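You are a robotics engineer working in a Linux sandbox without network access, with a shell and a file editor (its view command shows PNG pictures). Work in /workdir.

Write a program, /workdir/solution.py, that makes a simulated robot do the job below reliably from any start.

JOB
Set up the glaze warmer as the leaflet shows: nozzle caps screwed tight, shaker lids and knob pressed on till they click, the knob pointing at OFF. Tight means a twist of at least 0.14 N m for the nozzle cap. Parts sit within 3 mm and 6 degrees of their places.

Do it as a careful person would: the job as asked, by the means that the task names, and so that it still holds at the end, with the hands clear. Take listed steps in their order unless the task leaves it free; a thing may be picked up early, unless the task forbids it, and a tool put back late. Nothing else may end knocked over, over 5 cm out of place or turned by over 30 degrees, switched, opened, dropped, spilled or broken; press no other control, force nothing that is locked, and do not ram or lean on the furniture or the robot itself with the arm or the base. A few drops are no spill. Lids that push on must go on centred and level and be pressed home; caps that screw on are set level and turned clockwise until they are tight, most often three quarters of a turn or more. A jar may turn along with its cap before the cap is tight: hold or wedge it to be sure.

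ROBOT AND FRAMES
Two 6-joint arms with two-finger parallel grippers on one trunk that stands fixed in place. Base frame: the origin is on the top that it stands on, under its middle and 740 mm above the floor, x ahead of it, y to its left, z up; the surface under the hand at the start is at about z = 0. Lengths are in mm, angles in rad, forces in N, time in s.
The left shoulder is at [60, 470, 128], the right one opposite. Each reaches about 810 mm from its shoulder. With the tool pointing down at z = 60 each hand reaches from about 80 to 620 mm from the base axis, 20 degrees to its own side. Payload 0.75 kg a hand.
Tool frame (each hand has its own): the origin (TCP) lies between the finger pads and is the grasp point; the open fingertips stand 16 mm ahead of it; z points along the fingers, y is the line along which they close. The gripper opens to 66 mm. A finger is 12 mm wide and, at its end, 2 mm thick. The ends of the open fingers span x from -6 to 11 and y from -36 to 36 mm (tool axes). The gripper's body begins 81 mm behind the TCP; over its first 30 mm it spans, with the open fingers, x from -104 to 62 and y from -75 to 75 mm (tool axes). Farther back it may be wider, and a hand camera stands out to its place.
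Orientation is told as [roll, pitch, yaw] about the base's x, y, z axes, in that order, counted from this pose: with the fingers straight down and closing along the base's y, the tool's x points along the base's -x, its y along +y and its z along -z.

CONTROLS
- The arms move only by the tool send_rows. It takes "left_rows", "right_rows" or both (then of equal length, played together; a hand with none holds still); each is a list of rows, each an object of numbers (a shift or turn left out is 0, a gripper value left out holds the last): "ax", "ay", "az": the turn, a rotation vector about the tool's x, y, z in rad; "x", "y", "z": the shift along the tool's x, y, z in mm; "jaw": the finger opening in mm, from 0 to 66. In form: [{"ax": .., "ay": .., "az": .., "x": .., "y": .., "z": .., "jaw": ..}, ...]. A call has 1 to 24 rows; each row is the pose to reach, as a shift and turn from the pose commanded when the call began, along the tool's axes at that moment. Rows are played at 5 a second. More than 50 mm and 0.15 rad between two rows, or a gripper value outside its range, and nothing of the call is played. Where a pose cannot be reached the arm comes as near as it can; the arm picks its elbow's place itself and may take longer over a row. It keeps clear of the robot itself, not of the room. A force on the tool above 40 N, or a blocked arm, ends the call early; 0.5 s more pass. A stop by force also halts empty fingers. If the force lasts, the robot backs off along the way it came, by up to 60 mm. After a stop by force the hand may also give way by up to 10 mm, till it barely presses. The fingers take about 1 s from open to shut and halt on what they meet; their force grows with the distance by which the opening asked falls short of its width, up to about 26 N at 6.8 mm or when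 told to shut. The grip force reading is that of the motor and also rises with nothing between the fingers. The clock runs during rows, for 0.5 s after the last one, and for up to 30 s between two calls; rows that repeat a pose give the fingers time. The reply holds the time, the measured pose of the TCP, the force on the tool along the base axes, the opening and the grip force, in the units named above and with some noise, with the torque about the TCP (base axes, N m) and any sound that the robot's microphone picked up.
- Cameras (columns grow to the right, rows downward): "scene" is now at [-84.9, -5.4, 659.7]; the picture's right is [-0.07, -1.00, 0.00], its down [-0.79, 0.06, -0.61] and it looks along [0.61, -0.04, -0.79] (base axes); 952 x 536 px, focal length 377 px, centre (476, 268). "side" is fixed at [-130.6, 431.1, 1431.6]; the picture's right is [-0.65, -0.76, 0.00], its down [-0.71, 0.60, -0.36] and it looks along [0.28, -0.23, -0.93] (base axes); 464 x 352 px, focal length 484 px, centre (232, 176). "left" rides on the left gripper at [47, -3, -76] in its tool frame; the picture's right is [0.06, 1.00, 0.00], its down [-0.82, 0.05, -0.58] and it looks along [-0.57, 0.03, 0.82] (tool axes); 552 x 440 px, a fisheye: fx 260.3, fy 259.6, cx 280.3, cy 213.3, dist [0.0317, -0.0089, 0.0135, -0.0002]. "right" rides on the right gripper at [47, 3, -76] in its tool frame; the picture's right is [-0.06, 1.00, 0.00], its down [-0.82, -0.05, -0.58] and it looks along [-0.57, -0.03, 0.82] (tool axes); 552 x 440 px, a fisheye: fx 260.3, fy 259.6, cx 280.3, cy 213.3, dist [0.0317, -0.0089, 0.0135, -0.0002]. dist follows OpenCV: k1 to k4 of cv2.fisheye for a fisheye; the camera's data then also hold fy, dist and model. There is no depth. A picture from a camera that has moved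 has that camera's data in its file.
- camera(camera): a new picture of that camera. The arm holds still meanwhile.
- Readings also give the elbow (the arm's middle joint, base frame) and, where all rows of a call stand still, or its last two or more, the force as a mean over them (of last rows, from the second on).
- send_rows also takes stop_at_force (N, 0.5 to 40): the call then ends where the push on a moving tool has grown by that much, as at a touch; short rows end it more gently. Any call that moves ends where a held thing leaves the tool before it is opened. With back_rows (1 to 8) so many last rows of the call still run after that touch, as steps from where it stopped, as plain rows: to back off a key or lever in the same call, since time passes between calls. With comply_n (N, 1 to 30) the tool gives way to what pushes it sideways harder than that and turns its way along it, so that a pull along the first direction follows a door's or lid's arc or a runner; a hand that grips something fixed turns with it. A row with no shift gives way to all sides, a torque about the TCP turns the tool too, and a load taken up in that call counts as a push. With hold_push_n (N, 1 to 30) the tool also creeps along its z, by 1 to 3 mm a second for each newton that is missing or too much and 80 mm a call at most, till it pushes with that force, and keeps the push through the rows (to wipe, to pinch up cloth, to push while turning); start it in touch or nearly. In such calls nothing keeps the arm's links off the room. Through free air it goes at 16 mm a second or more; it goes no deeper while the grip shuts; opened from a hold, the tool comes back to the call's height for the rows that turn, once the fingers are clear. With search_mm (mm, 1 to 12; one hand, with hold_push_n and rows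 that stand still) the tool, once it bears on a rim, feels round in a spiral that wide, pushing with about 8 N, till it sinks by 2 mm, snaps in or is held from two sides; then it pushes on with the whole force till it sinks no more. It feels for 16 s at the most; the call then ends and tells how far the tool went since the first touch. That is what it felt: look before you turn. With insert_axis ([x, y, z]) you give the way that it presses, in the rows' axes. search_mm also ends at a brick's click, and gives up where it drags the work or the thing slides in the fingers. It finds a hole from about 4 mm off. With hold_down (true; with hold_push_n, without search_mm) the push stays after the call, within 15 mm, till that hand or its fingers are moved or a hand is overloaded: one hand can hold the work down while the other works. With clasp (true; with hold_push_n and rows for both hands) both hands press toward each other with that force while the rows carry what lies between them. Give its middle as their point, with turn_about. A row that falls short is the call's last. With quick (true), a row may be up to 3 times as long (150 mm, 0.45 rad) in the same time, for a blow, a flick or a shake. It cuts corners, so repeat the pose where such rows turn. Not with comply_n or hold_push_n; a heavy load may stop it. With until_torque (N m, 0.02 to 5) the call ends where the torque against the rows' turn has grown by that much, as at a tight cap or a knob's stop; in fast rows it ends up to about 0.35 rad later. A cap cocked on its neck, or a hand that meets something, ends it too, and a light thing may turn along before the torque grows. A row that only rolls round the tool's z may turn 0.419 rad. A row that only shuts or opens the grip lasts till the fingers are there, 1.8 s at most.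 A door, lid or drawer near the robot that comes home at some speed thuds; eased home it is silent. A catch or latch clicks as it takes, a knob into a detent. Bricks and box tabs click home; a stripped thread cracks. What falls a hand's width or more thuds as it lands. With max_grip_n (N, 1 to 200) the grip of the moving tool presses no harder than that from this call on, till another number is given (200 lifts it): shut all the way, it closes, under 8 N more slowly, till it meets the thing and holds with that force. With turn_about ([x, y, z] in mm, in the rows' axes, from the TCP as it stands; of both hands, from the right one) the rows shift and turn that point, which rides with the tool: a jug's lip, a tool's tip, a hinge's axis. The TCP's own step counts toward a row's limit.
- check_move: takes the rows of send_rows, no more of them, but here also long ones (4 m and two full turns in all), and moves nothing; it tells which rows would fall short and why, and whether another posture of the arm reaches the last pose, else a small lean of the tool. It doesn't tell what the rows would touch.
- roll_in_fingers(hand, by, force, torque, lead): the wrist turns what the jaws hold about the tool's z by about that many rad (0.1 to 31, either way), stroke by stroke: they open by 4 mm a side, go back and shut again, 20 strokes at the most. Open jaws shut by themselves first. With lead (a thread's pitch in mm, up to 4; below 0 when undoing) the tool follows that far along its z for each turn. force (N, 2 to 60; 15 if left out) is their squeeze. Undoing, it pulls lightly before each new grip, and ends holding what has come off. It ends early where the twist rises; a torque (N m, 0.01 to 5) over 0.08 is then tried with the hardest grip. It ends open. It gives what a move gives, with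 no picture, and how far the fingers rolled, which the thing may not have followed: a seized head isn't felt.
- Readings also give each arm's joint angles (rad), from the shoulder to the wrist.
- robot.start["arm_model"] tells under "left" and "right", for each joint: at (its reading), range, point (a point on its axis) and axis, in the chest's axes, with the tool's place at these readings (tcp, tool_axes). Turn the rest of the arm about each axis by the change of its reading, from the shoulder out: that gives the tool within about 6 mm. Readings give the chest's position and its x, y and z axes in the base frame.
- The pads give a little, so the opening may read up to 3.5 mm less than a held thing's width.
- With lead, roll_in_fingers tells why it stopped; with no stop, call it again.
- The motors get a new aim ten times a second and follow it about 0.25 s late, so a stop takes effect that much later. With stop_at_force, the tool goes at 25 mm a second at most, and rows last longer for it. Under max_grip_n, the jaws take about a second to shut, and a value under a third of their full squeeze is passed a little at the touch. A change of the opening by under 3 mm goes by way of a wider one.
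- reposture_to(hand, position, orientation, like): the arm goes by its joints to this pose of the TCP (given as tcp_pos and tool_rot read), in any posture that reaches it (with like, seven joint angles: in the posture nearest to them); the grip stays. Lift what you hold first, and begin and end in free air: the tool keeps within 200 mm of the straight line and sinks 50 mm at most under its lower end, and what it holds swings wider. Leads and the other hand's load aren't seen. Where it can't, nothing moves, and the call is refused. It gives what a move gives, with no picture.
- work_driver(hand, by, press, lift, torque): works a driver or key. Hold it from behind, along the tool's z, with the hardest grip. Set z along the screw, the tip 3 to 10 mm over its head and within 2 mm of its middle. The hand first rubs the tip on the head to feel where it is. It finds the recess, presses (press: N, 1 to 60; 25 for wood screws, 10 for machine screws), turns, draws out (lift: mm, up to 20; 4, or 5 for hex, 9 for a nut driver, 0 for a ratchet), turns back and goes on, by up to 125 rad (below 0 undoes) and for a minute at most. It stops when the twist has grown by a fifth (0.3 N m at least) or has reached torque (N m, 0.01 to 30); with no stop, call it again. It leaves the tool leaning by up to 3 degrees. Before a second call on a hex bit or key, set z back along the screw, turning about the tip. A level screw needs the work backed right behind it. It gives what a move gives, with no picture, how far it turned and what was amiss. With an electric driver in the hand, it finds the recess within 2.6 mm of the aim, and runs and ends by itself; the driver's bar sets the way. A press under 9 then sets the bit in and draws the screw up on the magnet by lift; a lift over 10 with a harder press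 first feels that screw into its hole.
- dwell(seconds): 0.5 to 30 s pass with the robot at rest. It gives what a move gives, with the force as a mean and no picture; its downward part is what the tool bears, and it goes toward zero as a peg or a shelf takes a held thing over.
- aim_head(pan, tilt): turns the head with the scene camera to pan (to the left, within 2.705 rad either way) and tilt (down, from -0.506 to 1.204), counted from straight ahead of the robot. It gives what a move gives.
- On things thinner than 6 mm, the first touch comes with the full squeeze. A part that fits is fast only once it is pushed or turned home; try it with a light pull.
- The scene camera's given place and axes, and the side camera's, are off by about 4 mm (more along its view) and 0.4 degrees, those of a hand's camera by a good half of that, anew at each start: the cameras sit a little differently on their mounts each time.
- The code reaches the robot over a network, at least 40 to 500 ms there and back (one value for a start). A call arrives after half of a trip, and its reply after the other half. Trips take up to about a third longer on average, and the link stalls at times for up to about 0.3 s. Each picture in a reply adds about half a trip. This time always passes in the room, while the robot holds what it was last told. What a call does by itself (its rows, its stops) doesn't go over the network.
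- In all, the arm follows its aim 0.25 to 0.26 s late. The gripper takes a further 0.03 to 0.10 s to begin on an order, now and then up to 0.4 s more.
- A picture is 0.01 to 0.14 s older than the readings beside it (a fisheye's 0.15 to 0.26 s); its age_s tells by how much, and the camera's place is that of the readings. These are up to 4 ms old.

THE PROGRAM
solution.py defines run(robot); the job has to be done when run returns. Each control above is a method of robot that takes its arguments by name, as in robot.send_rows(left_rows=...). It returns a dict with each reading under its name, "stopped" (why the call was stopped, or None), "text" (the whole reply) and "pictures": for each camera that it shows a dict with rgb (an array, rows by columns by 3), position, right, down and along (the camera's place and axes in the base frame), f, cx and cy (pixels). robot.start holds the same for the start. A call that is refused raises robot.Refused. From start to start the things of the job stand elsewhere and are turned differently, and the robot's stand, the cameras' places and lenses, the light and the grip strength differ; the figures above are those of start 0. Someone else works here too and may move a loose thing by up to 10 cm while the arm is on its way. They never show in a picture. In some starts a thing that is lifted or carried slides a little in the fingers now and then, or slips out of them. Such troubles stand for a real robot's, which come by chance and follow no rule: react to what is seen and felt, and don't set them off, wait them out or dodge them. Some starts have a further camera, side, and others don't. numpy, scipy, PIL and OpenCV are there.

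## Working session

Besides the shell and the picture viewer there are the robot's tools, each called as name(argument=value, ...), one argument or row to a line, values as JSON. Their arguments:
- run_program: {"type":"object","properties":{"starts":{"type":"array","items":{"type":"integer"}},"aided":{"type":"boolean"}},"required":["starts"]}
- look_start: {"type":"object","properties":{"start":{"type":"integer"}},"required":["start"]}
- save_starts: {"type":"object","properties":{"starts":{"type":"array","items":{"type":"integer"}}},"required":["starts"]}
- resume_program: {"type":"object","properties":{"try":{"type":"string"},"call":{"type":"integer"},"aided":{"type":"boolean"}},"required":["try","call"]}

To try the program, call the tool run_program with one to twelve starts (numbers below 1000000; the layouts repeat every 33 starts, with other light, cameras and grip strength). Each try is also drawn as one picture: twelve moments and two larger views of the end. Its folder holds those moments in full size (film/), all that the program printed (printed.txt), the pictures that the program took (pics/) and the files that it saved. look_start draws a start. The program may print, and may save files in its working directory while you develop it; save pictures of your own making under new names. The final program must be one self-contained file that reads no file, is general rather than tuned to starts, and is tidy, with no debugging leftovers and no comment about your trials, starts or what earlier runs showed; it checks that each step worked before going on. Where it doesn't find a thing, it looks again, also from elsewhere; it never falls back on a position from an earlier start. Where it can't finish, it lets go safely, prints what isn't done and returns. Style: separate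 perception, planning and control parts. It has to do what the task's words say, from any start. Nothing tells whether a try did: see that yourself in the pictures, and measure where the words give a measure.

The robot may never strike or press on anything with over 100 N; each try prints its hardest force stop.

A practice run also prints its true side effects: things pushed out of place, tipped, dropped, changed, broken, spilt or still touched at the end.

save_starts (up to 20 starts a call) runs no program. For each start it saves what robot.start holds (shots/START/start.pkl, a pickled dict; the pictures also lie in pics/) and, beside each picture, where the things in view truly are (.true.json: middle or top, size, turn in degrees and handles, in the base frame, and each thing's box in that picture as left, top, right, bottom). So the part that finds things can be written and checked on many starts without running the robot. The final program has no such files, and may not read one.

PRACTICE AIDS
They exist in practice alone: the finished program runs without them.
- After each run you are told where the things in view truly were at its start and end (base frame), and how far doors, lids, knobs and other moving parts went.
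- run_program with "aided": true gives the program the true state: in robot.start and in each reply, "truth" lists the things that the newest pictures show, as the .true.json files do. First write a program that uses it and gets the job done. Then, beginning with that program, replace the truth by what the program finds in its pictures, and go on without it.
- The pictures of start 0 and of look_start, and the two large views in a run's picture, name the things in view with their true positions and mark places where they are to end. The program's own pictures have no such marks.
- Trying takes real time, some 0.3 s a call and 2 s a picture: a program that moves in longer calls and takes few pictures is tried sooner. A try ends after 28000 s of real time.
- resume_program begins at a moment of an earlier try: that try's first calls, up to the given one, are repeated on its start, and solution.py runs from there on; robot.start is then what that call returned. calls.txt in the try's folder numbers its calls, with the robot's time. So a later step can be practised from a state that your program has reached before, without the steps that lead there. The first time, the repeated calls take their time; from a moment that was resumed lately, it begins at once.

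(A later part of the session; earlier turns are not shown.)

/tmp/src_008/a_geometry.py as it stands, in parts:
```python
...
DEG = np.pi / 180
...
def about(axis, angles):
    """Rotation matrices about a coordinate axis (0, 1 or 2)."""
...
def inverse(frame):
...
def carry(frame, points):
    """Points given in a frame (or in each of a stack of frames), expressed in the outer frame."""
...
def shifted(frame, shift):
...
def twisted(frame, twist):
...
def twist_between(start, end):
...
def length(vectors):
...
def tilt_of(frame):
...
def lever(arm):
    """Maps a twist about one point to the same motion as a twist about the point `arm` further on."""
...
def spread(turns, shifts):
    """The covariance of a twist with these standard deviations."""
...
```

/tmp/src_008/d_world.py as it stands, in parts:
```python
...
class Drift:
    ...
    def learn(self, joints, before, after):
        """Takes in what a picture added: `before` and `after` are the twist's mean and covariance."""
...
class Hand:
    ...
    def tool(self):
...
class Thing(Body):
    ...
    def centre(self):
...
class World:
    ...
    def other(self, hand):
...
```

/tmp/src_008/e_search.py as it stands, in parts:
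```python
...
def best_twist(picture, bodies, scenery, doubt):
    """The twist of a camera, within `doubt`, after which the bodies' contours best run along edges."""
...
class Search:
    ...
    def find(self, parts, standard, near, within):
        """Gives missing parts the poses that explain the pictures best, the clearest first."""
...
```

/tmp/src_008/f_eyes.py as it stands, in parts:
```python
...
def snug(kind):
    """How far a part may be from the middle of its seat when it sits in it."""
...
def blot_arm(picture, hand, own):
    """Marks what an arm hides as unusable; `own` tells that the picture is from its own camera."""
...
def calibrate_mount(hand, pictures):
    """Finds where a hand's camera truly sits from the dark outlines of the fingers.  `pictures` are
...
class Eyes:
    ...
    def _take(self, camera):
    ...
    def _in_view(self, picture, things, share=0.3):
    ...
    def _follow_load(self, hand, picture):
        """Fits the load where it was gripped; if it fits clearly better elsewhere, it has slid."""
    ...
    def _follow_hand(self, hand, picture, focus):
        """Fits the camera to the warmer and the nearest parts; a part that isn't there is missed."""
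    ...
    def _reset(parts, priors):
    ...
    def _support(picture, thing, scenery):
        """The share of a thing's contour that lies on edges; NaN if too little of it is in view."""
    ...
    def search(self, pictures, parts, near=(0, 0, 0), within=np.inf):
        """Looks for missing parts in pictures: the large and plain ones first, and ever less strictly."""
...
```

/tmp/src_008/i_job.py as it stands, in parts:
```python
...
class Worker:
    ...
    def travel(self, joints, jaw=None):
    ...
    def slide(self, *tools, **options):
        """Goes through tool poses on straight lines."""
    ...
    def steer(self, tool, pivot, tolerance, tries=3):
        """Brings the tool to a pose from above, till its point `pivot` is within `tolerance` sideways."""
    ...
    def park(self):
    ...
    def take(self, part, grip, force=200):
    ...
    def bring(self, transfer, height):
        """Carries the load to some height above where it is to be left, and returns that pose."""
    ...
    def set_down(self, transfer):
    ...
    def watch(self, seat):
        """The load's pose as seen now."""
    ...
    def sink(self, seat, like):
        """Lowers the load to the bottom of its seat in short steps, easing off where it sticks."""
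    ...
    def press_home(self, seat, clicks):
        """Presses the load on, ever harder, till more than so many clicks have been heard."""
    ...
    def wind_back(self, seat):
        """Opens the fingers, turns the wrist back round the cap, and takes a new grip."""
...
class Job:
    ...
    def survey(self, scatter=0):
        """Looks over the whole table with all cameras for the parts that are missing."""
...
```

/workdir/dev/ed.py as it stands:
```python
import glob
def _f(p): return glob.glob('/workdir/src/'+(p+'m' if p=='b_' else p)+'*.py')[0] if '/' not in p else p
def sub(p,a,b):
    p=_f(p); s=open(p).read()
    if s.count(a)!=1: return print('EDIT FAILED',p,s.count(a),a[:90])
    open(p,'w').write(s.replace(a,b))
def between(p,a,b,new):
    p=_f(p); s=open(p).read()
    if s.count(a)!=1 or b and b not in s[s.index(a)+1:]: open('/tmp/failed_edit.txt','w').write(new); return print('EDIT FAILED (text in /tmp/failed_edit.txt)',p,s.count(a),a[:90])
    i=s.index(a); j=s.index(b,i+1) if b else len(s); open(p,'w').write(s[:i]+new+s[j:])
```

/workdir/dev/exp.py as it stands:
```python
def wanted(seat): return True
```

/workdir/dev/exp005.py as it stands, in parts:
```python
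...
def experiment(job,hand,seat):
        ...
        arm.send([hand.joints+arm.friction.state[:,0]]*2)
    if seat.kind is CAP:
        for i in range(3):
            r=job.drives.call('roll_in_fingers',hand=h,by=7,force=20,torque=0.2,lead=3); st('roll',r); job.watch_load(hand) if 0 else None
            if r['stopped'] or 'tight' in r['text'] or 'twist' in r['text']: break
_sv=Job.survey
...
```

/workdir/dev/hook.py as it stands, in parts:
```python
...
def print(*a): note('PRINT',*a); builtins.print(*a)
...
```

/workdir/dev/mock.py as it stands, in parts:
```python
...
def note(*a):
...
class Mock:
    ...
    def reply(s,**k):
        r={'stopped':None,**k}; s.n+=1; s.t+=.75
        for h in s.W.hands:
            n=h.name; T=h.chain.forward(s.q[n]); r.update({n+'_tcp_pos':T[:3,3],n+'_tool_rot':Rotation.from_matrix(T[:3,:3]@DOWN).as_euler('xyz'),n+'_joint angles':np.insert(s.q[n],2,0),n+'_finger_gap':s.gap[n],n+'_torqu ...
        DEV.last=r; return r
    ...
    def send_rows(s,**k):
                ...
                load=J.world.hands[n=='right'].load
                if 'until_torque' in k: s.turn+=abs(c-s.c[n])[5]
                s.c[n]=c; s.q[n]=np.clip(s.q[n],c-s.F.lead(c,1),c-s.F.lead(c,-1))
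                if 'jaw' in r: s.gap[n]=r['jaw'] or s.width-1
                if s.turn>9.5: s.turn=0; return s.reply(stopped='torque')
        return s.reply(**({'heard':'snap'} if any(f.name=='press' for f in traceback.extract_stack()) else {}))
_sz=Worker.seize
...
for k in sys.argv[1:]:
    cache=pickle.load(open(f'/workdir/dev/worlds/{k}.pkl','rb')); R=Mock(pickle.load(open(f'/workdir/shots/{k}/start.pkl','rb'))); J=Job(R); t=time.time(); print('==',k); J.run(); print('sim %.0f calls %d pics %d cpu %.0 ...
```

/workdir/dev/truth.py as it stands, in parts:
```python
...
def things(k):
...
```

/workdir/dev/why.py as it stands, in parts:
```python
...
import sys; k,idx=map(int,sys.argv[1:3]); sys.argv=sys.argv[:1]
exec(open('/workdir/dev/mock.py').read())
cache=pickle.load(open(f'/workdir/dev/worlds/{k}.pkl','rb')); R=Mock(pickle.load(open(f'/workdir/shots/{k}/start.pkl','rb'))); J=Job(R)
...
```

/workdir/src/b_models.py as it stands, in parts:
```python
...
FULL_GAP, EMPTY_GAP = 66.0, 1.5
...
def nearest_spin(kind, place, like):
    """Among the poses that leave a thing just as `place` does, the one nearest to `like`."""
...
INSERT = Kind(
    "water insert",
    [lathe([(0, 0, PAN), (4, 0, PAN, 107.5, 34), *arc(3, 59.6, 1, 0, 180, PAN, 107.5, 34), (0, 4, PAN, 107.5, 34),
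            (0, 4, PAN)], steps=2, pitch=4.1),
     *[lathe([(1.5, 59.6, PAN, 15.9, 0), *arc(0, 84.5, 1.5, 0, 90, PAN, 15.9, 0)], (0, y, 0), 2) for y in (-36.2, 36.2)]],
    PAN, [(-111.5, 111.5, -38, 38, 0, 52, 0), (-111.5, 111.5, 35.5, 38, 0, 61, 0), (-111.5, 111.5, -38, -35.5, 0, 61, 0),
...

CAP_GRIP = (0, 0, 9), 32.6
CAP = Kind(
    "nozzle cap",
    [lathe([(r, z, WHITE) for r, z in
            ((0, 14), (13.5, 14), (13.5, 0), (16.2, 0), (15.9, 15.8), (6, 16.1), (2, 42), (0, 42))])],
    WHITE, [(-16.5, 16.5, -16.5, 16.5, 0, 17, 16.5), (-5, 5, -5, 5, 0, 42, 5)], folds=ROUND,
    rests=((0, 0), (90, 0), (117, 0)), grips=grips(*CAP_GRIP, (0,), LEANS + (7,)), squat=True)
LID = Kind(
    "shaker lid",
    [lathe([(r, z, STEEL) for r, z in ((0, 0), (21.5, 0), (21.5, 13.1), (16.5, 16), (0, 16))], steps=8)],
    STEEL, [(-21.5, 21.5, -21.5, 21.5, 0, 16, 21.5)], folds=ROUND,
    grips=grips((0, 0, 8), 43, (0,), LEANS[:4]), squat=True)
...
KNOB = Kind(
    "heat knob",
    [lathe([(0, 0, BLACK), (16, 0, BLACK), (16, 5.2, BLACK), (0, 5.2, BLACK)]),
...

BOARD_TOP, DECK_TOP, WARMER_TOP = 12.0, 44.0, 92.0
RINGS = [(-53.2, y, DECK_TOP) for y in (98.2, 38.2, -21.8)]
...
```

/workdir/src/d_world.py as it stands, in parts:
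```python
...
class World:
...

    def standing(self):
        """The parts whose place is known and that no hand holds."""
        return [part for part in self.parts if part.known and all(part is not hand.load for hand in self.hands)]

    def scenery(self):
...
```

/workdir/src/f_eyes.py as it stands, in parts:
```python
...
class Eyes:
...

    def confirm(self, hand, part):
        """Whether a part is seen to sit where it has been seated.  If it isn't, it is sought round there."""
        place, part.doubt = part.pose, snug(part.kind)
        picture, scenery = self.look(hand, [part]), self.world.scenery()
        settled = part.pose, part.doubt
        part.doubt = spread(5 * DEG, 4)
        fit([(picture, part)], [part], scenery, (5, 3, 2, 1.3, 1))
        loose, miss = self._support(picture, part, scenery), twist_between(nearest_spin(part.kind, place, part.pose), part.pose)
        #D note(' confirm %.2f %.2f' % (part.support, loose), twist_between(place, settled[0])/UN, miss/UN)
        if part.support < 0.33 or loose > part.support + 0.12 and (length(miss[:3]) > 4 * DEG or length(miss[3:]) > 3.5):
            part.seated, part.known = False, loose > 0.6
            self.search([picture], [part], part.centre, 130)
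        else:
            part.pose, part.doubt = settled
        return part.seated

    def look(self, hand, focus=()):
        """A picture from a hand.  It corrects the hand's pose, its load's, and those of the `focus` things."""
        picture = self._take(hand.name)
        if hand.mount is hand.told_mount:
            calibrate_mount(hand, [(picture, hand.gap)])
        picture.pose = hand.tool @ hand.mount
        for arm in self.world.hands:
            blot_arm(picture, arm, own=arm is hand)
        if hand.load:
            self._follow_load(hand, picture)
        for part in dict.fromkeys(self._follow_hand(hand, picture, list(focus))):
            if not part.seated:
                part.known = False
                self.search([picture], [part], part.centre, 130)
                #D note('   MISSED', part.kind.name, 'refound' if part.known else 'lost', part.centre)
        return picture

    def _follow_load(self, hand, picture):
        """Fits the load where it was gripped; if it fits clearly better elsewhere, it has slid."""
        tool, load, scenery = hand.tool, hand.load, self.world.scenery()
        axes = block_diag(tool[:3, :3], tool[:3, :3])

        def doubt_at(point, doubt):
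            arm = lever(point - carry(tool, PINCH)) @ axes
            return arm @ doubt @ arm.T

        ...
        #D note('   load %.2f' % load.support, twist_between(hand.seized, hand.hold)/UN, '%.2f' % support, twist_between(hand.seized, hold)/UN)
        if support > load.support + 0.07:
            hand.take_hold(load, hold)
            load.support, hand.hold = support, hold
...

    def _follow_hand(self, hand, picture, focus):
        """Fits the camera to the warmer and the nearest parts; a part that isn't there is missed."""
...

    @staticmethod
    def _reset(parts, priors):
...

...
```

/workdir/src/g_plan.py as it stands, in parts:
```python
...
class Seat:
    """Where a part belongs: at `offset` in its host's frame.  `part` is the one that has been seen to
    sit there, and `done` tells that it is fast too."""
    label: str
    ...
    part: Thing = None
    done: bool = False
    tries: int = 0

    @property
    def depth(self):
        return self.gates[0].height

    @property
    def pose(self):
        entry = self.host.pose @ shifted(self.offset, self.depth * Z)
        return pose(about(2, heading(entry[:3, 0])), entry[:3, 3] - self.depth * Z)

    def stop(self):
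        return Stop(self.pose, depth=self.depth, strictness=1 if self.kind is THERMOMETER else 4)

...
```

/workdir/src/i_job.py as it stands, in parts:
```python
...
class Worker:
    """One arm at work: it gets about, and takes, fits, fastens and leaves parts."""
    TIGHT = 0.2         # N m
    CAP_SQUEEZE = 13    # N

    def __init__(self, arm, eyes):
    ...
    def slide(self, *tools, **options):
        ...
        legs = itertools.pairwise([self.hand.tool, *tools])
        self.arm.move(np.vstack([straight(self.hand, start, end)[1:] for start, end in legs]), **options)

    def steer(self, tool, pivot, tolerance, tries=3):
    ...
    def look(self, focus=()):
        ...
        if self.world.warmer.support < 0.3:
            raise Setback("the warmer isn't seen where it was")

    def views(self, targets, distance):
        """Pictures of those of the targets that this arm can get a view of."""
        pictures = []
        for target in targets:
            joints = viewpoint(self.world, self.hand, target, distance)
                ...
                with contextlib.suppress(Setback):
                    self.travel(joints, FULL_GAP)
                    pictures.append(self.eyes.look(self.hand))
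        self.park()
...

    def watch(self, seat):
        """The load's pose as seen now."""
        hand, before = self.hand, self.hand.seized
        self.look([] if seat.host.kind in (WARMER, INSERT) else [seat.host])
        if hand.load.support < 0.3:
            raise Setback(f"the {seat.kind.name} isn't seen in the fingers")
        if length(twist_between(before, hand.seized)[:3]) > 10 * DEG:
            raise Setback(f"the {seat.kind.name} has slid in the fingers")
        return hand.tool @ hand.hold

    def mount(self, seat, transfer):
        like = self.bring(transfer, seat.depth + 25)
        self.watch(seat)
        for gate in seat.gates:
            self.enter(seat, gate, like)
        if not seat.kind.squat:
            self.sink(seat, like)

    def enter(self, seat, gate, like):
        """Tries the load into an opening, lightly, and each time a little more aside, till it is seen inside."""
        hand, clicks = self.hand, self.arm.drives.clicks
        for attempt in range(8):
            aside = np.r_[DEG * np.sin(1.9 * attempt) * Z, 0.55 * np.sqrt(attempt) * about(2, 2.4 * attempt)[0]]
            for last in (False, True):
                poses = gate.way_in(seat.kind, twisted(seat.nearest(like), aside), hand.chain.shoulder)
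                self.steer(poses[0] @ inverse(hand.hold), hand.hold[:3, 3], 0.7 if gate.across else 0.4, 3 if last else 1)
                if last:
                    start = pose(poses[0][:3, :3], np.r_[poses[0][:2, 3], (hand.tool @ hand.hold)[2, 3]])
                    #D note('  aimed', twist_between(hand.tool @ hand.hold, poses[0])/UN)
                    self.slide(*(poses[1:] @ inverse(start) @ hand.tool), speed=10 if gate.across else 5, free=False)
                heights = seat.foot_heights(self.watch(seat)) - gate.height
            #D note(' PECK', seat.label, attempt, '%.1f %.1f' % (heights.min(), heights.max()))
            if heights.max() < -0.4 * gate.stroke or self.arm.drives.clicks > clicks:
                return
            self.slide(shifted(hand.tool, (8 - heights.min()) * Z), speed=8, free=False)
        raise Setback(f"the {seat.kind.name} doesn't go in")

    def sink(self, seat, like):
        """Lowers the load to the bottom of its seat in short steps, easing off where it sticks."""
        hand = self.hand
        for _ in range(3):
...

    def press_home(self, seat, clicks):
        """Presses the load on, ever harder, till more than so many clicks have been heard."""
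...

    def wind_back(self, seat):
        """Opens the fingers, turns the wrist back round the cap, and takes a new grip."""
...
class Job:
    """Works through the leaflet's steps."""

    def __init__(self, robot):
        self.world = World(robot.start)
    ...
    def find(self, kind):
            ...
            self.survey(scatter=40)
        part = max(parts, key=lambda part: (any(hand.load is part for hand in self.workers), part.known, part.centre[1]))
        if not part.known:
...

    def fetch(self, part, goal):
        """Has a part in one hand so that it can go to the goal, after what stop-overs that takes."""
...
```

```bash
cd /workdir && cat > /tmp/e1.py <<'EOF'
import sys; sys.path.insert(0,'dev')
from ed import *
between('f_','    def confirm(self','    def _follow_load','''    def confirm(self, hand, part):
        """Whether a part is seen to sit where it has been seated.  If it isn't, it is sought round there."""
        place, part.doubt = part.pose, snug(part.kind)
        picture, scenery = self.look(hand, [part]), self.world.scenery()
        settled = part.pose, part.doubt
        part.doubt = spread(5 * DEG, 4)
        fit([(picture, part)], [part], scenery, (5, 3, 2, 1.3, 1))
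        loose, miss = self._support(picture, part, scenery), twist_between(nearest_spin(part.kind, place, part.pose), part.pose)
        #D note(' confirm %.2f %.2f' % (part.support, loose), twist_between(place, settled[0])/UN, miss/UN)
        if part.support < 0.5 or loose > part.support + 0.12 and (length(miss[:3]) > 4 * DEG or length(miss[3:]) > 3.5):
            part.seated, part.known = False, loose > 0.6
            self.search([picture], [part], part.centre, 130)
        else:
            part.pose, part.doubt = settled
        return part.seated

    def look(self, hand, focus=()):
        """A picture from a hand.  It corrects the hand's pose, its load's, and those of the `focus` things.
        If little is where it should be, a second picture is taken and the hand is trusted less."""
        for leeway in (1, 2.5):
            picture = self._take(hand.name)
            if hand.mount is hand.told_mount:
                calibrate_mount(hand, [(picture, hand.gap)])
            picture.pose = hand.tool @ hand.mount
            for arm in self.world.hands:
                blot_arm(picture, arm, own=arm is hand)
            if hand.load:
                self._follow_load(hand, picture)
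            missed = self._follow_hand(hand, picture, focus, leeway)
            if missed is not None:
                break
        for part in self.world.standing():
            if part in missed and not part.seated:
                part.known = False
                self.search([picture], [part], part.centre, 130)
                #D note('   MISSED', part.kind.name, 'refound' if part.known else 'lost', part.centre, 'focus' if part in focus else '')
                part.known |= part not in focus
            if part in focus and part.kind.folds == 1 and not part.seated:
                self._try_reversed(picture, part)
        return picture

    def _try_reversed(self, picture, part):
        """Turns a nearly symmetric part end for end if it fits the picture better that way."""
        scenery, straight_on = self.world.scenery(), (part.pose, part.doubt)
        support = self._support(picture, part, scenery)
        part.pose, part.doubt = part.pose @ pose(about(2, np.pi)), part.doubt + spread([0, 0, 3 * DEG], [1.5, 1.5, 0])
        fit([(picture, part)], [part], scenery, (3, 2, 1.3, 1))
        #D note('   reversed', part.kind.name, '%.2f %.2f' % (support, self._support(picture, part, scenery)))
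        if not self._support(picture, part, scenery) > support + 0.02:
            part.pose, part.doubt = straight_on

''')
sub('f_','''        if support > load.support + 0.07:
''','''        margin = min(0.05 + 0.25 * length(twist_between(hand.seized, hold)[:3]), 0.13) if support > 0.66 else 0.2
        if support > load.support + margin:
''')
between('f_','    def _follow_hand','    @staticmethod','''    def _follow_hand(self, hand, picture, focus, leeway):
        """Fits the camera to the warmer and the nearest parts, and returns those that aren't there.
        Without extra `leeway` for the hand's pose, a poor fit is dropped and None is returned."""
        world, told, scenery = self.world, picture.pose, self.world.scenery()
        before = hand.drift.at(hand.joints), leeway ** 2 * (2 * hand.drift.doubt(hand.joints) + spread(0.1 * DEG, 0.5 * leeway))
        arm = lever(picture.eye - hand.tool[:3, 3])
        doubt = arm @ before[1] @ arm.T
        # Little but glare shows of the insert once it sits in the warmer.
        plain = [part for part in world.standing() if part in focus or not (part.seated and part.kind is INSERT)]
        marks = sorted(self._in_view(picture, plain, 0.15),
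                       key=lambda part: (part not in focus, length(part.centre - picture.eye)))[:7]
        priors = {part: (part.pose, part.doubt + (spread(0.1 * DEG, 0.12) if part.seated else spread([0, 0, DEG], [1, 1, 0])))
                  for part in marks}
        start = twisted(told, best_twist(picture, [world.warmer, *marks], scenery, doubt + spread(0, 1)))
        while True:
            picture.pose, picture.doubt = start, doubt
            fit([(picture, thing) for thing in (world.warmer, *marks)], [picture, *self._reset(marks, priors)],
                scenery, (3.5, 2, 1.3, 1), means={picture: told})
            for thing in (world.warmer, *marks):
                thing.support = self._support(picture, thing, scenery)
            #D note('   look', hand.name[0], twist_between(told, picture.pose)/UN, 'sd', np.sqrt(np.diag(picture.doubt))/UN, ' '.join(f'{p.kind.name[:4]}{p.support:.2f}' for p in (world.warmer, *marks)), 'AGAIN' if leeway > 1 else '')
            if leeway == 1 and np.nansum([thing.support - 0.55 for thing in (world.warmer, *marks)]) < 0:
                self._reset(marks, priors)
                return None
            absent = [part for part in marks if part.support < (0.56 if part in focus and not part.seated else 0.4)]
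            if not absent:
                break
            marks = [part for part in marks if part not in self._reset(absent, priors)]
        back = np.linalg.inv(arm)
        after = twist_between(hand.chain.forward(hand.joints), picture.pose @ inverse(hand.mount)), back @ picture.doubt @ back.T
        if not world.warmer.support < 0.4:
            hand.drift.learn(hand.joints, before, after)
        return [part for part in (*self._in_view(picture, priors, 0.6), *focus) if part not in marks]

''')

# ---- plan
sub('g_','''`part` is the one that has been seen to
    sit there, and `done` tells that it is fast too."""''','''`part` is the one that has been seen to
    sit there; it is `fast` once it has clicked or is tight, and a cap has been `turned` on by so much."""''')
sub('g_','''    done: bool = False
    tries: int = 0

''','''    fast: bool = False
    turned: float = 0.0
    tries: int = 0

    @property
    def done(self):
        return self.part is not None and (self.fast or self.kind not in (CAP, *PRESSED))

''')
sub('b_','''BOARD_TOP, DECK_TOP, WARMER_TOP''','''PRESSED = (LID, KNOB)

BOARD_TOP, DECK_TOP, WARMER_TOP''')

# ---- job
sub('i_','''    TIGHT = 0.2         # N m
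    CAP_SQUEEZE = 13    # N
''','''    TIGHT = 0.2         # N m
    CAP_SQUEEZE = 21    # N
''')
sub('i_','''        self.arm.move(np.vstack([straight(self.hand, start, end)[1:] for start, end in legs]), **options)
''','''        self.arm.move(*(straight(self.hand, start, end)[1:] for start, end in legs), **options)
''')
sub('i_','''                    self.travel(joints, FULL_GAP)
''','''                    self.travel(joints, None if self.hand.load else FULL_GAP)
''')
between('i_','    def watch(self','    def sink(self','''    def watch(self, seat):
        """The load's pose as seen now."""
        hand, host, before = self.hand, seat.host, self.hand.seized
        hosts = [] if host.kind in (WARMER, INSERT) else [host]
        self.look(hosts)
        if hand.load.support < 0.3:
            raise Setback(f"the {seat.kind.name} isn't seen in the fingers")
        if length(twist_between(before, hand.seized)[:3]) > 10 * DEG:
            raise Setback(f"the {seat.kind.name} has slid in the fingers")
        if hosts and host.support < 0.35:
            host.seated = False
            raise Setback(f"the {host.kind.name} isn't seen in its place")
        return hand.tool @ hand.hold

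    def mount(self, seat, transfer):
        """Puts the load into its seat.  A long part that is partly in goes on from there, at first."""
        like = self.hand.tool @ self.hand.hold
        gates = [gate for gate in seat.gates if seat.kind.squat or seat.tries > 3 or not seat.is_past(gate, like)]
        if gates == seat.gates:
            like = self.bring(transfer, seat.depth + 25)
        self.watch(seat)
        for gate in gates:
            self.enter(seat, gate, like)
        if seat.kind in PRESSED:
            self.press_home(seat)
        elif seat.kind is not CAP:
            self.sink(seat, like)

    def has_lodged(self, seat):
        """Whether the load has clicked on or is so deep in its seat that it had better be let go than pulled at."""
        hand = self.hand
        deep = not seat.kind.squat and seat.is_past(seat.gates[-1], hand.tool @ hand.hold)
        return deep or self.arm.drives.clicks > 0

    def enter(self, seat, gate, like):
        """Tries the load into an opening, lightly, and each time a little more aside, till it is seen inside."""
        hand = self.hand
        for attempt in range(8):
            offset = np.r_[DEG * np.sin(1.9 * attempt) * Z, 0.55 * np.sqrt(attempt) * about(2, 2.4 * attempt)[0]]
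            for last in (False, True):
                poses = gate.way_in(seat.kind, twisted(seat.nearest(like), offset), hand.chain.shoulder)
                self.steer(poses[0] @ inverse(hand.hold), hand.hold[:3, 3], 0.7 if gate.across else 0.4, 3 if last else 1)
                if last:
                    start = pose(poses[0][:3, :3], np.r_[poses[0][:2, 3], (hand.tool @ hand.hold)[2, 3]])
                    #D note('  aimed', twist_between(hand.tool @ hand.hold, poses[0])/UN)
                    self.slide(*(poses[1:] @ inverse(start) @ hand.tool), speed=10 if gate.across else 5, free=False)
                place = self.watch(seat)
            heights = seat.foot_heights(place) - gate.height
            #D note(' PECK', seat.label, attempt, '%.1f %.1f' % (heights.min(), heights.max()))
            if seat.is_past(gate, place) or self.arm.drives.clicks > 0:
                return
            self.slide(shifted(hand.tool, (8 - heights.min()) * Z), speed=8, free=False)
        raise Setback(f"the {seat.kind.name} doesn't go in")

''')
between('i_','    def press_home','    def wind_back','''    def press_home(self, seat):
        """Presses the load on, ever harder, till it clicks.  The push is kept, lest the hand pull it off."""
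        hand = self.hand
        home = within_reach(hand, shifted(hand.tool, -seat.foot_heights(hand.tool @ hand.hold).mean() * Z))
        for force in (10, 16, 22, 28):
            self.arm.press(home, force)
            #D note(' press', force, self.arm.drives.clicks, seat.foot_heights(hand.tool @ hand.hold).mean().round(1), DEV.last[hand.name + '_force'])
            if self.arm.drives.clicks > 0:
                return
        raise Setback(f"the {seat.label} doesn't click")

    def screw(self, seat):
        """Turns the held cap clockwise till it is tight.  If it binds before it has run down its thread,
        it may be cocked and is turned back first."""
        twists, thread = [], 3 * np.pi
        for _ in range(24):
            self.watch(seat)
            path, angle = self.round_cap(seat, 1.5)
            if angle < 0.2:
                self.wind_back(seat)
            elif self.binds(seat, path, twists):
                if seat.turned > thread or seat.foot_heights(self.watch(seat)).mean() < -3.5:
                    self.arm.move(self.round_cap(seat, 0.1)[0], speed=30, free=False)
                    #D note(' TIGHT %.2f %.2f' % (seat.turned, self.hand.twist))
                    return
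                path, angle = self.round_cap(seat, -1.5)
                self.arm.move(path, speed=30, free=False)
                seat.turned, thread = seat.turned + angle, 1.5 * np.pi
        raise Setback(f"the {seat.label} doesn't get tight")

    def round_cap(self, seat, angle):
        """Postures that turn the held cap about its bottle's neck, and the angle that they cover."""
        hand, place, cap = self.hand, seat.pose, self.hand.tool @ self.hand.hold
        upright = shifted(nearest_spin(CAP, place, cap), (cap[2, 3] - place[2, 3]) * Z)
        return turning(hand, upright @ inverse(hand.hold), place[:3, 3], angle, sink=1.4 * max(angle, 0))

    def binds(self, seat, path, twists):
        """Turns along a path in short strokes, till the twist exceeds the earlier ones by a tight cap's."""
        hand = self.hand
        for stroke in np.array_split(path[1:], (len(path) + 1) // 3):
            before = hand.tool
            self.arm.move(stroke, speed=30, free=False)
            seat.turned -= twist_between(before, hand.tool)[2]
            twists.append(hand.twist)
            #D note(' TURN %.2f %.2f gap %.1f h %.1f' % (seat.turned, hand.twist, hand.gap, seat.foot_heights(hand.tool @ hand.hold).mean()))
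            if hand.twist > self.TIGHT + np.clip(np.median(twists), 0.06, 0.15):
                return True
        return False

''')
between('i_','    def fetch(self',None,'''    def inspect(self, seat):
        """Looks whether a part that was last seen at a seat sits in it."""
        middle = carry(seat.pose, seat.kind.centre)
        for part, (hand, worker) in itertools.product(self.world.parts, self.workers.items()):
            near = length((part.centre - middle)[:2]) < 25
            if part.kind is seat.kind and near and not (part.seated or seat.part or self.world.holder(part)):
                joints = viewpoint(self.world, hand, middle, 170 + seat.kind.radius / 2)
                if joints is not None:
                    self.workers[self.world.other(hand)].park()
                    worker.travel(joints, FULL_GAP)
                    self.confirm(hand, seat, part)

    def confirm(self, hand, seat, part):
        """Gives the seat its part if the hand's camera sees it there."""
        part.pose, part.known, part.seated = seat.home, True, True
        seat.part = part if self.eyes.confirm(hand, part) else None
        #D note('SEATED' if seat.part else 'NOT SEATED', seat.label)

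    def fetch(self, part, seat):
        """Has a part in one hand so that it can go to the seat, after what stop-overs that takes."""
        goal = seat.stop()
        for _ in range(5):
            planner, held = Planner(self.world, part, whim=max(seat.tries - 2, 0)), self.world.holder(part)
            transfer = planner.onward(goal) if held else planner.transfer(goal)
            if transfer is None:
                break
            #D note('PLAN', part.kind.name, transfer.hand.name, 'final' if transfer.stop is goal else transfer.stop.pose[:3, 3], 'cost %.1f' % transfer.cost, 'lean %.0f %.0f' % (180-tilt_of(part.pose @ transfer.grip.pose)/DEG, 180-tilt_of(transfer.release)/DEG), part.centre)
            self.workers[self.world.other(transfer.hand)].park()
            if not held:
                self.workers[transfer.hand].take(part, transfer.grip)
            if transfer.stop is goal:
                return transfer
            self.workers[transfer.hand].set_down(transfer)
            if not part.known:
                raise Setback(f"the {part.kind.name} isn't where it was set down")
        raise Setback(f"there is no way to bring the {part.kind.name}")

    def fill(self, seat):
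        transfer = self.fetch(self.find(seat.kind), seat)
        worker = self.workers[transfer.hand]
        self.drives.clicks, seat.fast, seat.turned = 0, False, 0.0
        try:
            worker.mount(seat, transfer)
        except Setback:
            #D note('PRINT in mount', traceback.format_exc().splitlines()[-1][:130])
            if not worker.has_lodged(seat):
                raise
        self.leave(worker, seat)

    def tighten(self, seat):
        hand, grip = screwing_grip(self.world, seat.part)
        if hand is None:
            raise Setback(f"no hand can turn the {seat.label}")
        #D note('PLAN', seat.label, hand.name, 'final', 'cost 0', 'lean %.0f' % (180-tilt_of(grip.pose)/DEG))
        worker = self.workers[hand]
        self.workers[self.world.other(hand)].park()
        worker.take(seat.part, grip, worker.CAP_SQUEEZE)
        try:
            worker.screw(seat)
            seat.fast = True
        finally:
            if hand.load:
                self.leave(worker, seat)

    def leave(self, worker, seat):
        """Lets go of a part in its seat and checks that it sits there."""
        hand, part = worker.hand, worker.hand.load
        part.pose = seat.home
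        self.persist(functools.partial(worker.let_go, part, hand.gap), 3)
        seat.fast |= seat.kind in PRESSED and self.drives.clicks > 0
        self.confirm(hand, seat, part)
        if seat.part is None:
            raise Setback(f"the {seat.label} doesn't sit in its place")

    def complete(self, seat):
        """Takes a seat from whatever state it is in to done."""
        if self.world.warmer.support < 0.3:
            self.survey()
        self.put_down_loads(keep=seat.kind if seat.tries % 4 else None)
        self.inspect(seat)
        if seat.part and seat.kind in PRESSED and not seat.fast:
            seat.part.seated, seat.part = False, None
        if seat.part is None:
            self.fill(seat)
        if seat.kind is CAP and not seat.fast:
            self.tighten(seat)

    def put_down_loads(self, keep=None):
        """Sets down what the hands hold, but for a part of the kind `keep` that is well seen."""
        for hand, worker in self.workers.items():
            if hand.load and (hand.load.kind is not keep or hand.load.support < 0.3):
                transfer = Planner(self.world, hand.load).onward()
                if transfer is None:
                    raise Setback(f"there is no place for the {hand.load.kind.name}")
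                self.workers[self.world.other(hand)].park()
                worker.set_down(transfer)

    def take_stock(self):
        """After a setback: what has left the fingers is missing, and what has left its seat is loose."""
        for hand in self.workers:
            part = hand.load
            if part and hand.gap < EMPTY_GAP:
                part.pose, part.known, hand.load = hand.tool @ hand.hold, False, None
        for seat in self.seats:
            if seat.part and not seat.part.seated:
                seat.part = None

    def persist(self, step, tries=1):
        """Takes a step, again after each setback, and tells whether it got through."""
        for _ in range(tries):
            try:
                step()
                return True
            except Setback as setback:
                print(str(setback)[:110])
                self.take_stock()
        return False

    def next_seat(self):
        """The first seat in the leaflet's order that is still to be done and can be, or None."""
        return next((seat for seat in self.seats if not seat.done and seat.tries < self.TRIES
                     #D and wanted(seat)
                     and (seat.host is self.world.warmer or seat.host.seated)), None)

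    def run(self):
        for worker in self.workers.values():
            self.persist(worker.unfold, 2)
        if self.persist(self.survey, 2):
            for seat in iter(self.next_seat, None):
                seat.tries += 1
                self.persist(functools.partial(self.complete, seat))
        self.persist(self.put_down_loads, 3)
        for worker in self.workers.values():
            self.persist(worker.park, 3)
        undone = [seat.label for seat in self.seats if not seat.done]
        print("Not done: " + ", ".join(undone) if undone else "The glaze warmer is set up.")


def run(robot):
    Job(robot).run()
''')
sub('i_','''    """Works through the leaflet's steps."""
''','''    """Works through the leaflet's steps."""
    TRIES = 9
''')
sub('i_','''key=lambda part: (any(hand.load is part for hand in self.workers), part.known, part.centre[1]))''','''key=lambda part: (self.world.holder(part) is not None, part.known, part.centre[1]))''')
sub('d_','''    def standing(self):
        """The parts whose place is known and that no hand holds."""
        return [part for part in self.parts if part.known and all(part is not hand.load for hand in self.hands)]
''','''    def holder(self, part):
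        return next((hand for hand in self.hands if hand.load is part), None)

    def standing(self):
        """The parts whose place is known and that no hand holds."""
        return [part for part in self.parts if part.known and not self.holder(part)]
''')
sub('g_','''    def stop(self):
''','''    @property
    def home(self):
        """Where the part sits now: a cap runs down its thread as it is turned."""
        return shifted(self.pose, -np.clip(self.turned * THREAD_PITCH / (2 * np.pi), 0, THREAD_LENGTH) * Z)

    def stop(self):
''')
sub('b_','''CAP_GRIP = (0, 0, 9), 32.6
''','''CAP_GRIP = (0, 0, 9), 32.6
THREAD_PITCH, THREAD_LENGTH = 3.0, 6.0
''')
EOF
python3 /tmp/e1.py; grep -h "confirm" -B3 runs/008_start28/notes.txt runs/008_start0/notes.txt | grep -A1 "pic.*cap" | cut -c1-200
```

```text
189 335    pic 65 nozzle cap true [ 42.0  74.0 171.0] tilt 0 yaw -33.0 est-true [-0.4 -0.2  0.3] tilt 0.3
189 335  confirm 0.65 0.66 [-0.2 -0.2  0.4  0.0 -0.1  0.6] [-0.5 -0.7 -0.0  0.0  0.0  1.5]
--
222 416    pic 78 nozzle cap true [ 43.0  74.0 167.0] tilt 0 yaw 157.0 est-true [-0.3 -0.5  0.3] tilt 0.2
222 416  confirm 0.75 0.74 [-0.2 -0.1 -0.3  0.5 -0.2  0.2] [-0.3 -0.2 -0.0  0.6 -0.2  0.4]
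--
241 447    pic 84 nozzle cap true [ 45.0  14.0 171.0] tilt 0 yaw -25.0 est-true [-1.4 -0.4  0.8] tilt 0.5
241 447  confirm 0.87 0.88 [ 0.3 -0.4 -0.1  0.4  0.7  1.0] [ 0.8 -0.7  0.0  0.5  0.7  1.1]
--
322 592    pic 107 nozzle cap true [ 43.0  14.0 165.0] tilt 0 yaw -29.0 est-true [-0.8  0.3  1.2] tilt 0.3
322 592  confirm 0.67 0.56 [-0.3  0.0  0.1  0.4  0.1  0.6] [-7.2 -1.3 -0.0 -0.9 -2.8  6.2]
--
341 623    pic 113 nozzle cap true [ 41.0 -47.0 171.0] tilt 0 yaw -44.0 est-true [-0.3  0.6  0.3] tilt 0.3
341 623  confirm 0.88 0.88 [ 0.3 -0.2 -2.9 -0.7  0.1  1.1] [ 0.6 -0.3 -0.0 -1.2 -0.6  1.9]
--
389 745    pic 131 nozzle cap true [ 42.0 -46.0 165.0] tilt 0 yaw -47.0 est-true [-0.2  0.3  0.4] tilt 0.3
389 745  confirm 0.70 0.70 [-0.1  0.3  0.8  0.3  0.4 -0.1] [-0.2  0.3  0.0  0.3  0.3 -0.2]
--
177 379    pic 61 nozzle cap true [ 41.0  77.0 171.0] tilt 0 yaw -146.0 est-true [ 1.2 -1.0  0.4] tilt 0.4
177 379  confirm 0.86 0.86 [ 0.4 -0.1  0.3 -0.2  0.5  1.0] [ 0.7 -0.2  0.0 -0.4  0.3  1.4]
--
213 477    pic 74 nozzle cap true [ 42.0  77.0 167.0] tilt 0 yaw 91.0 est-true [ 0.3 -1.9  0.7] tilt 0.4
213 477  confirm 0.75 0.75 [-0.0  0.4 -1.0  0.3  0.1 -0.3] [ 0.2  0.6 -0.0  0.3  0.0 -0.6]
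--
232 512    pic 80 nozzle cap true [ 42.0  16.0 171.0] tilt 0 yaw -66.0 est-true [ 1.1 -1.4  0.2] tilt 0.3
232 512  confirm 0.73 0.73 [ 0.3  0.1  0.2  0.1 -0.3  1.0] [ 0.5  0.0 -0.0 -0.2 -0.7  1.8]
--
314 689    pic 104 nozzle cap true [ 42.0  15.0 165.0] tilt 0 yaw -70.0 est-true [ 0.6 -1.1  0.6] tilt 0.5
314 689  confirm 0.72 0.72 [-0.5 -0.1  0.5  0.3 -0.3  0.3] [-0.8 -0.2 -0.0  0.2 -0.4  0.5]
--
345 764    pic 114 nozzle cap true [ 42.0 -45.0 171.0] tilt 0 yaw 171.0 est-true [ 1.5 -0.4 -0.1] tilt 0.2
345 764  confirm 0.72 0.72 [ 0.1 -0.1 -6.5  0.3  0.4  1.0] [ 0.3 -0.5  0.0  0.1 -0.0  2.4]
--
389 892    pic 132 nozzle cap true [ 41.0 -44.0 165.0] tilt 0 yaw 168.0 est-true [ 1.5 -0.9 -0.1] tilt 0.3
389 892  confirm 0.63 0.49 [ 0.3 -0.1  0.3  0.2  0.4  0.5] [-6.2 11.3  0.0 -4.5 -3.7 10.7]
```

```bash
cd /workdir && cat > /tmp/e2.py <<'EOF'
import sys; sys.path.insert(0,'dev')
from ed import *
sub('b_','''THREAD_PITCH, THREAD_LENGTH = 3.0, 6.0
''','')
sub('g_','''        """Where the part sits now: a cap runs down its thread as it is turned."""
        return shifted(self.pose, -np.clip(self.turned * THREAD_PITCH / (2 * np.pi), 0, THREAD_LENGTH) * Z)
''','''        return shifted(self.pose, -self.sunk * Z)
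''')
sub('g_','''it is `fast` once it has clicked or is tight, and a cap has been `turned` on by so much."""''','''it is `fast` once it has clicked or is tight.  A cap has been `turned` and has `sunk` so far."""''')
sub('g_','''    turned: float = 0.0
''','''    turned: float = 0.0
    sunk: float = 0.0
''')
sub('i_','''        part.pose = seat.home
        self.persist(''','''        if seat.kind is CAP:
            seat.sunk = np.clip(-seat.foot_heights(hand.tool @ hand.hold).mean(), 0, 6)
        part.pose = seat.home
        self.persist(''')
sub('i_','''        hand, host, before = self.hand, seat.host, self.hand.seized
        hosts = [] if host.kind in (WARMER, INSERT) else [host]
        self.look(hosts)
''','''        hand, before = self.hand, self.hand.seized
        self.look([] if seat.host.kind in (WARMER, INSERT) else [seat.host])
''')
sub('i_','''        if hosts and host.support < 0.35:
            host.seated = False
            raise Setback(f"the {host.kind.name} isn't seen in its place")
''','')
sub('i_','''            raise Setback("the warmer isn't seen where it was")
''','''            raise Setback("the warmer isn't seen where it was")
        for part in focus:
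            if part.seated and part.support < 0.35:
                part.seated = False
                raise Setback(f"the {part.kind.name} isn't seen in its place")
''')
m='/workdir/dev/mock.py'
sub(m,"r={'stopped':None,**k}","r={'stopped':None,'text':'',**k}")
sub(m,"n+'_torque':np.zeros(3)","n+'_torque':Z*(.06+.6*max(s.turn-12.3,0))")
sub(m,"if 'until_torque' in k: s.turn+=abs(c-s.c[n])[5]","if any(f.name=='binds' for f in traceback.extract_stack()): s.turn+=abs(c-s.c[n])[5]")
sub(m,"                if s.turn>9.5: s.turn=0; return s.reply(stopped='torque')\n","                if s.turn>12.5 and 'jaw' in r: s.turn=0\n")
sub(m,"J.run(); print(","J.run(); print('views',[sum(viewpoint(J.world,h,carry(s.pose,s.kind.centre),170+s.kind.radius/2) is not None for h in J.world.hands) for s in J.seats]); print(")
EOF
python3 /tmp/e2.py; export OMP_NUM_THREADS=1; (P=1 python3 dev/mock.py 6 > /tmp/m6.txt 2>&1 &) ; python3 dev/mock.py 19; sleep 5; cat /tmp/m6.txt
```

```text
== 19
177 PLAN strawberry bottle left [130.0 -80.0   0.0] cost 11.3 lean 45 45 [102.8 218.0  20.9]
259 PLAN nozzle cap right final cost 6.4 lean 30 30 [ 401.8 -217.0   33.1]
855 PLAN red shaker right [170.0 220.0   0.0] cost 9.8 lean 45 45 [ 152.0 -291.0   19.9]
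1041 PLAN heat knob right [ 249.0 -239.4   12.0] cost 10.1 lean 23 60 [ 536.7 -272.3   17.2]
The glaze warmer is set up.
views [2, 2, 1, 2, 2, 2, 2, 2, 2, 2, 2, 2, 2, 2, 2, 2]
sim 1097 calls 433 pics 178 cpu 26
== 6
44 PLAN water insert left final cost 0.1 lean 1 0 [499.9 457.2  53.7]
78 PLAN well plate left final cost 2.3 lean 0 0 [369.9 369.5  31.1]
113 PLAN thermometer right final cost 5.6 lean 25 45 [ 554.0 -230.3   15.8]
148 PLAN chocolate bottle left final cost 0.1 lean 0 0 [289.3 396.1  71.1]
177 PLAN strawberry bottle left [151.7 301.7  21.0] cost 16.1 lean 20 20 [134.7 339.0  21.0]
197 PLAN strawberry bottle left [110.0 260.0   0.0] cost 9.9 lean 45 45 [110.0 260.0  21.0]
224 PLAN strawberry bottle left final cost 0.8 lean 0 0 [110.0 260.0  59.0]
252 PLAN pandan bottle left final cost 1.0 lean 15 15 [179.1 164.7  59.0]
278 PLAN nozzle cap right [130.0   0.0   0.0] cost 8.8 lean 0 0 [ 426.7 -120.1   33.0]
303 PLAN nozzle cap left final cost 1.3 lean 0 0 [130.0   0.0  21.0]
331 PLAN cap of the chocolate bottle left final cost 0 lean 0
499 PLAN nozzle cap right [130.0   0.0   0.0] cost 8.8 lean 0 0 [ 454.2 -199.4   33.1]
523 PLAN nozzle cap left final cost 1.3 lean 0 0 [130.0   0.0  21.0]
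552 PLAN cap of the strawberry bottle left final cost 0 lean 0
721 PLAN nozzle cap right final cost 6.4 lean 30 30 [ 443.3 -269.6   33.1]
747 PLAN cap of the pandan bottle left final cost 0 lean 0
919 PLAN red shaker left final cost 2.1 lean 15 15 [ 243.3 -126.9   42.3]
945 PLAN yellow shaker right final cost 4.1 lean 30 30 [ 292.9 -205.5   42.5]
974 PLAN blue shaker right final cost 1.0 lean 15 15 [ 195.1 -260.9   30.2]
998 PLAN shaker lid right [130.0   0.0   0.0] cost 10.8 lean 0 0 [ 352.6 -130.5   20.1]
1018 PLAN shaker lid left final cost 2.1 lean 0 0 [130.0   0.0   8.0]
1047 PLAN shaker lid right final cost 7.6 lean 30 30 [ 349.1 -198.4   20.1]
1074 PLAN shaker lid right final cost 3.0 lean 11 15 [ 320.8 -345.0   16.6]
1105 PLAN heat knob right final cost 0.4 lean 0 0 [ 523.8 -162.0   22.6]
The glaze warmer is set up.
views [2, 2, 2, 1, 1, 2, 2, 2, 2, 2, 2, 2, 2, 2, 2, 2]
sim 1137 calls 446 pics 183 cpu 30
```

```bash
cd /workdir && python3 dev/make.py dev && rm -rf /tmp/src_010 && cp -r src /tmp/src_010
```

```text
2752 lines
```

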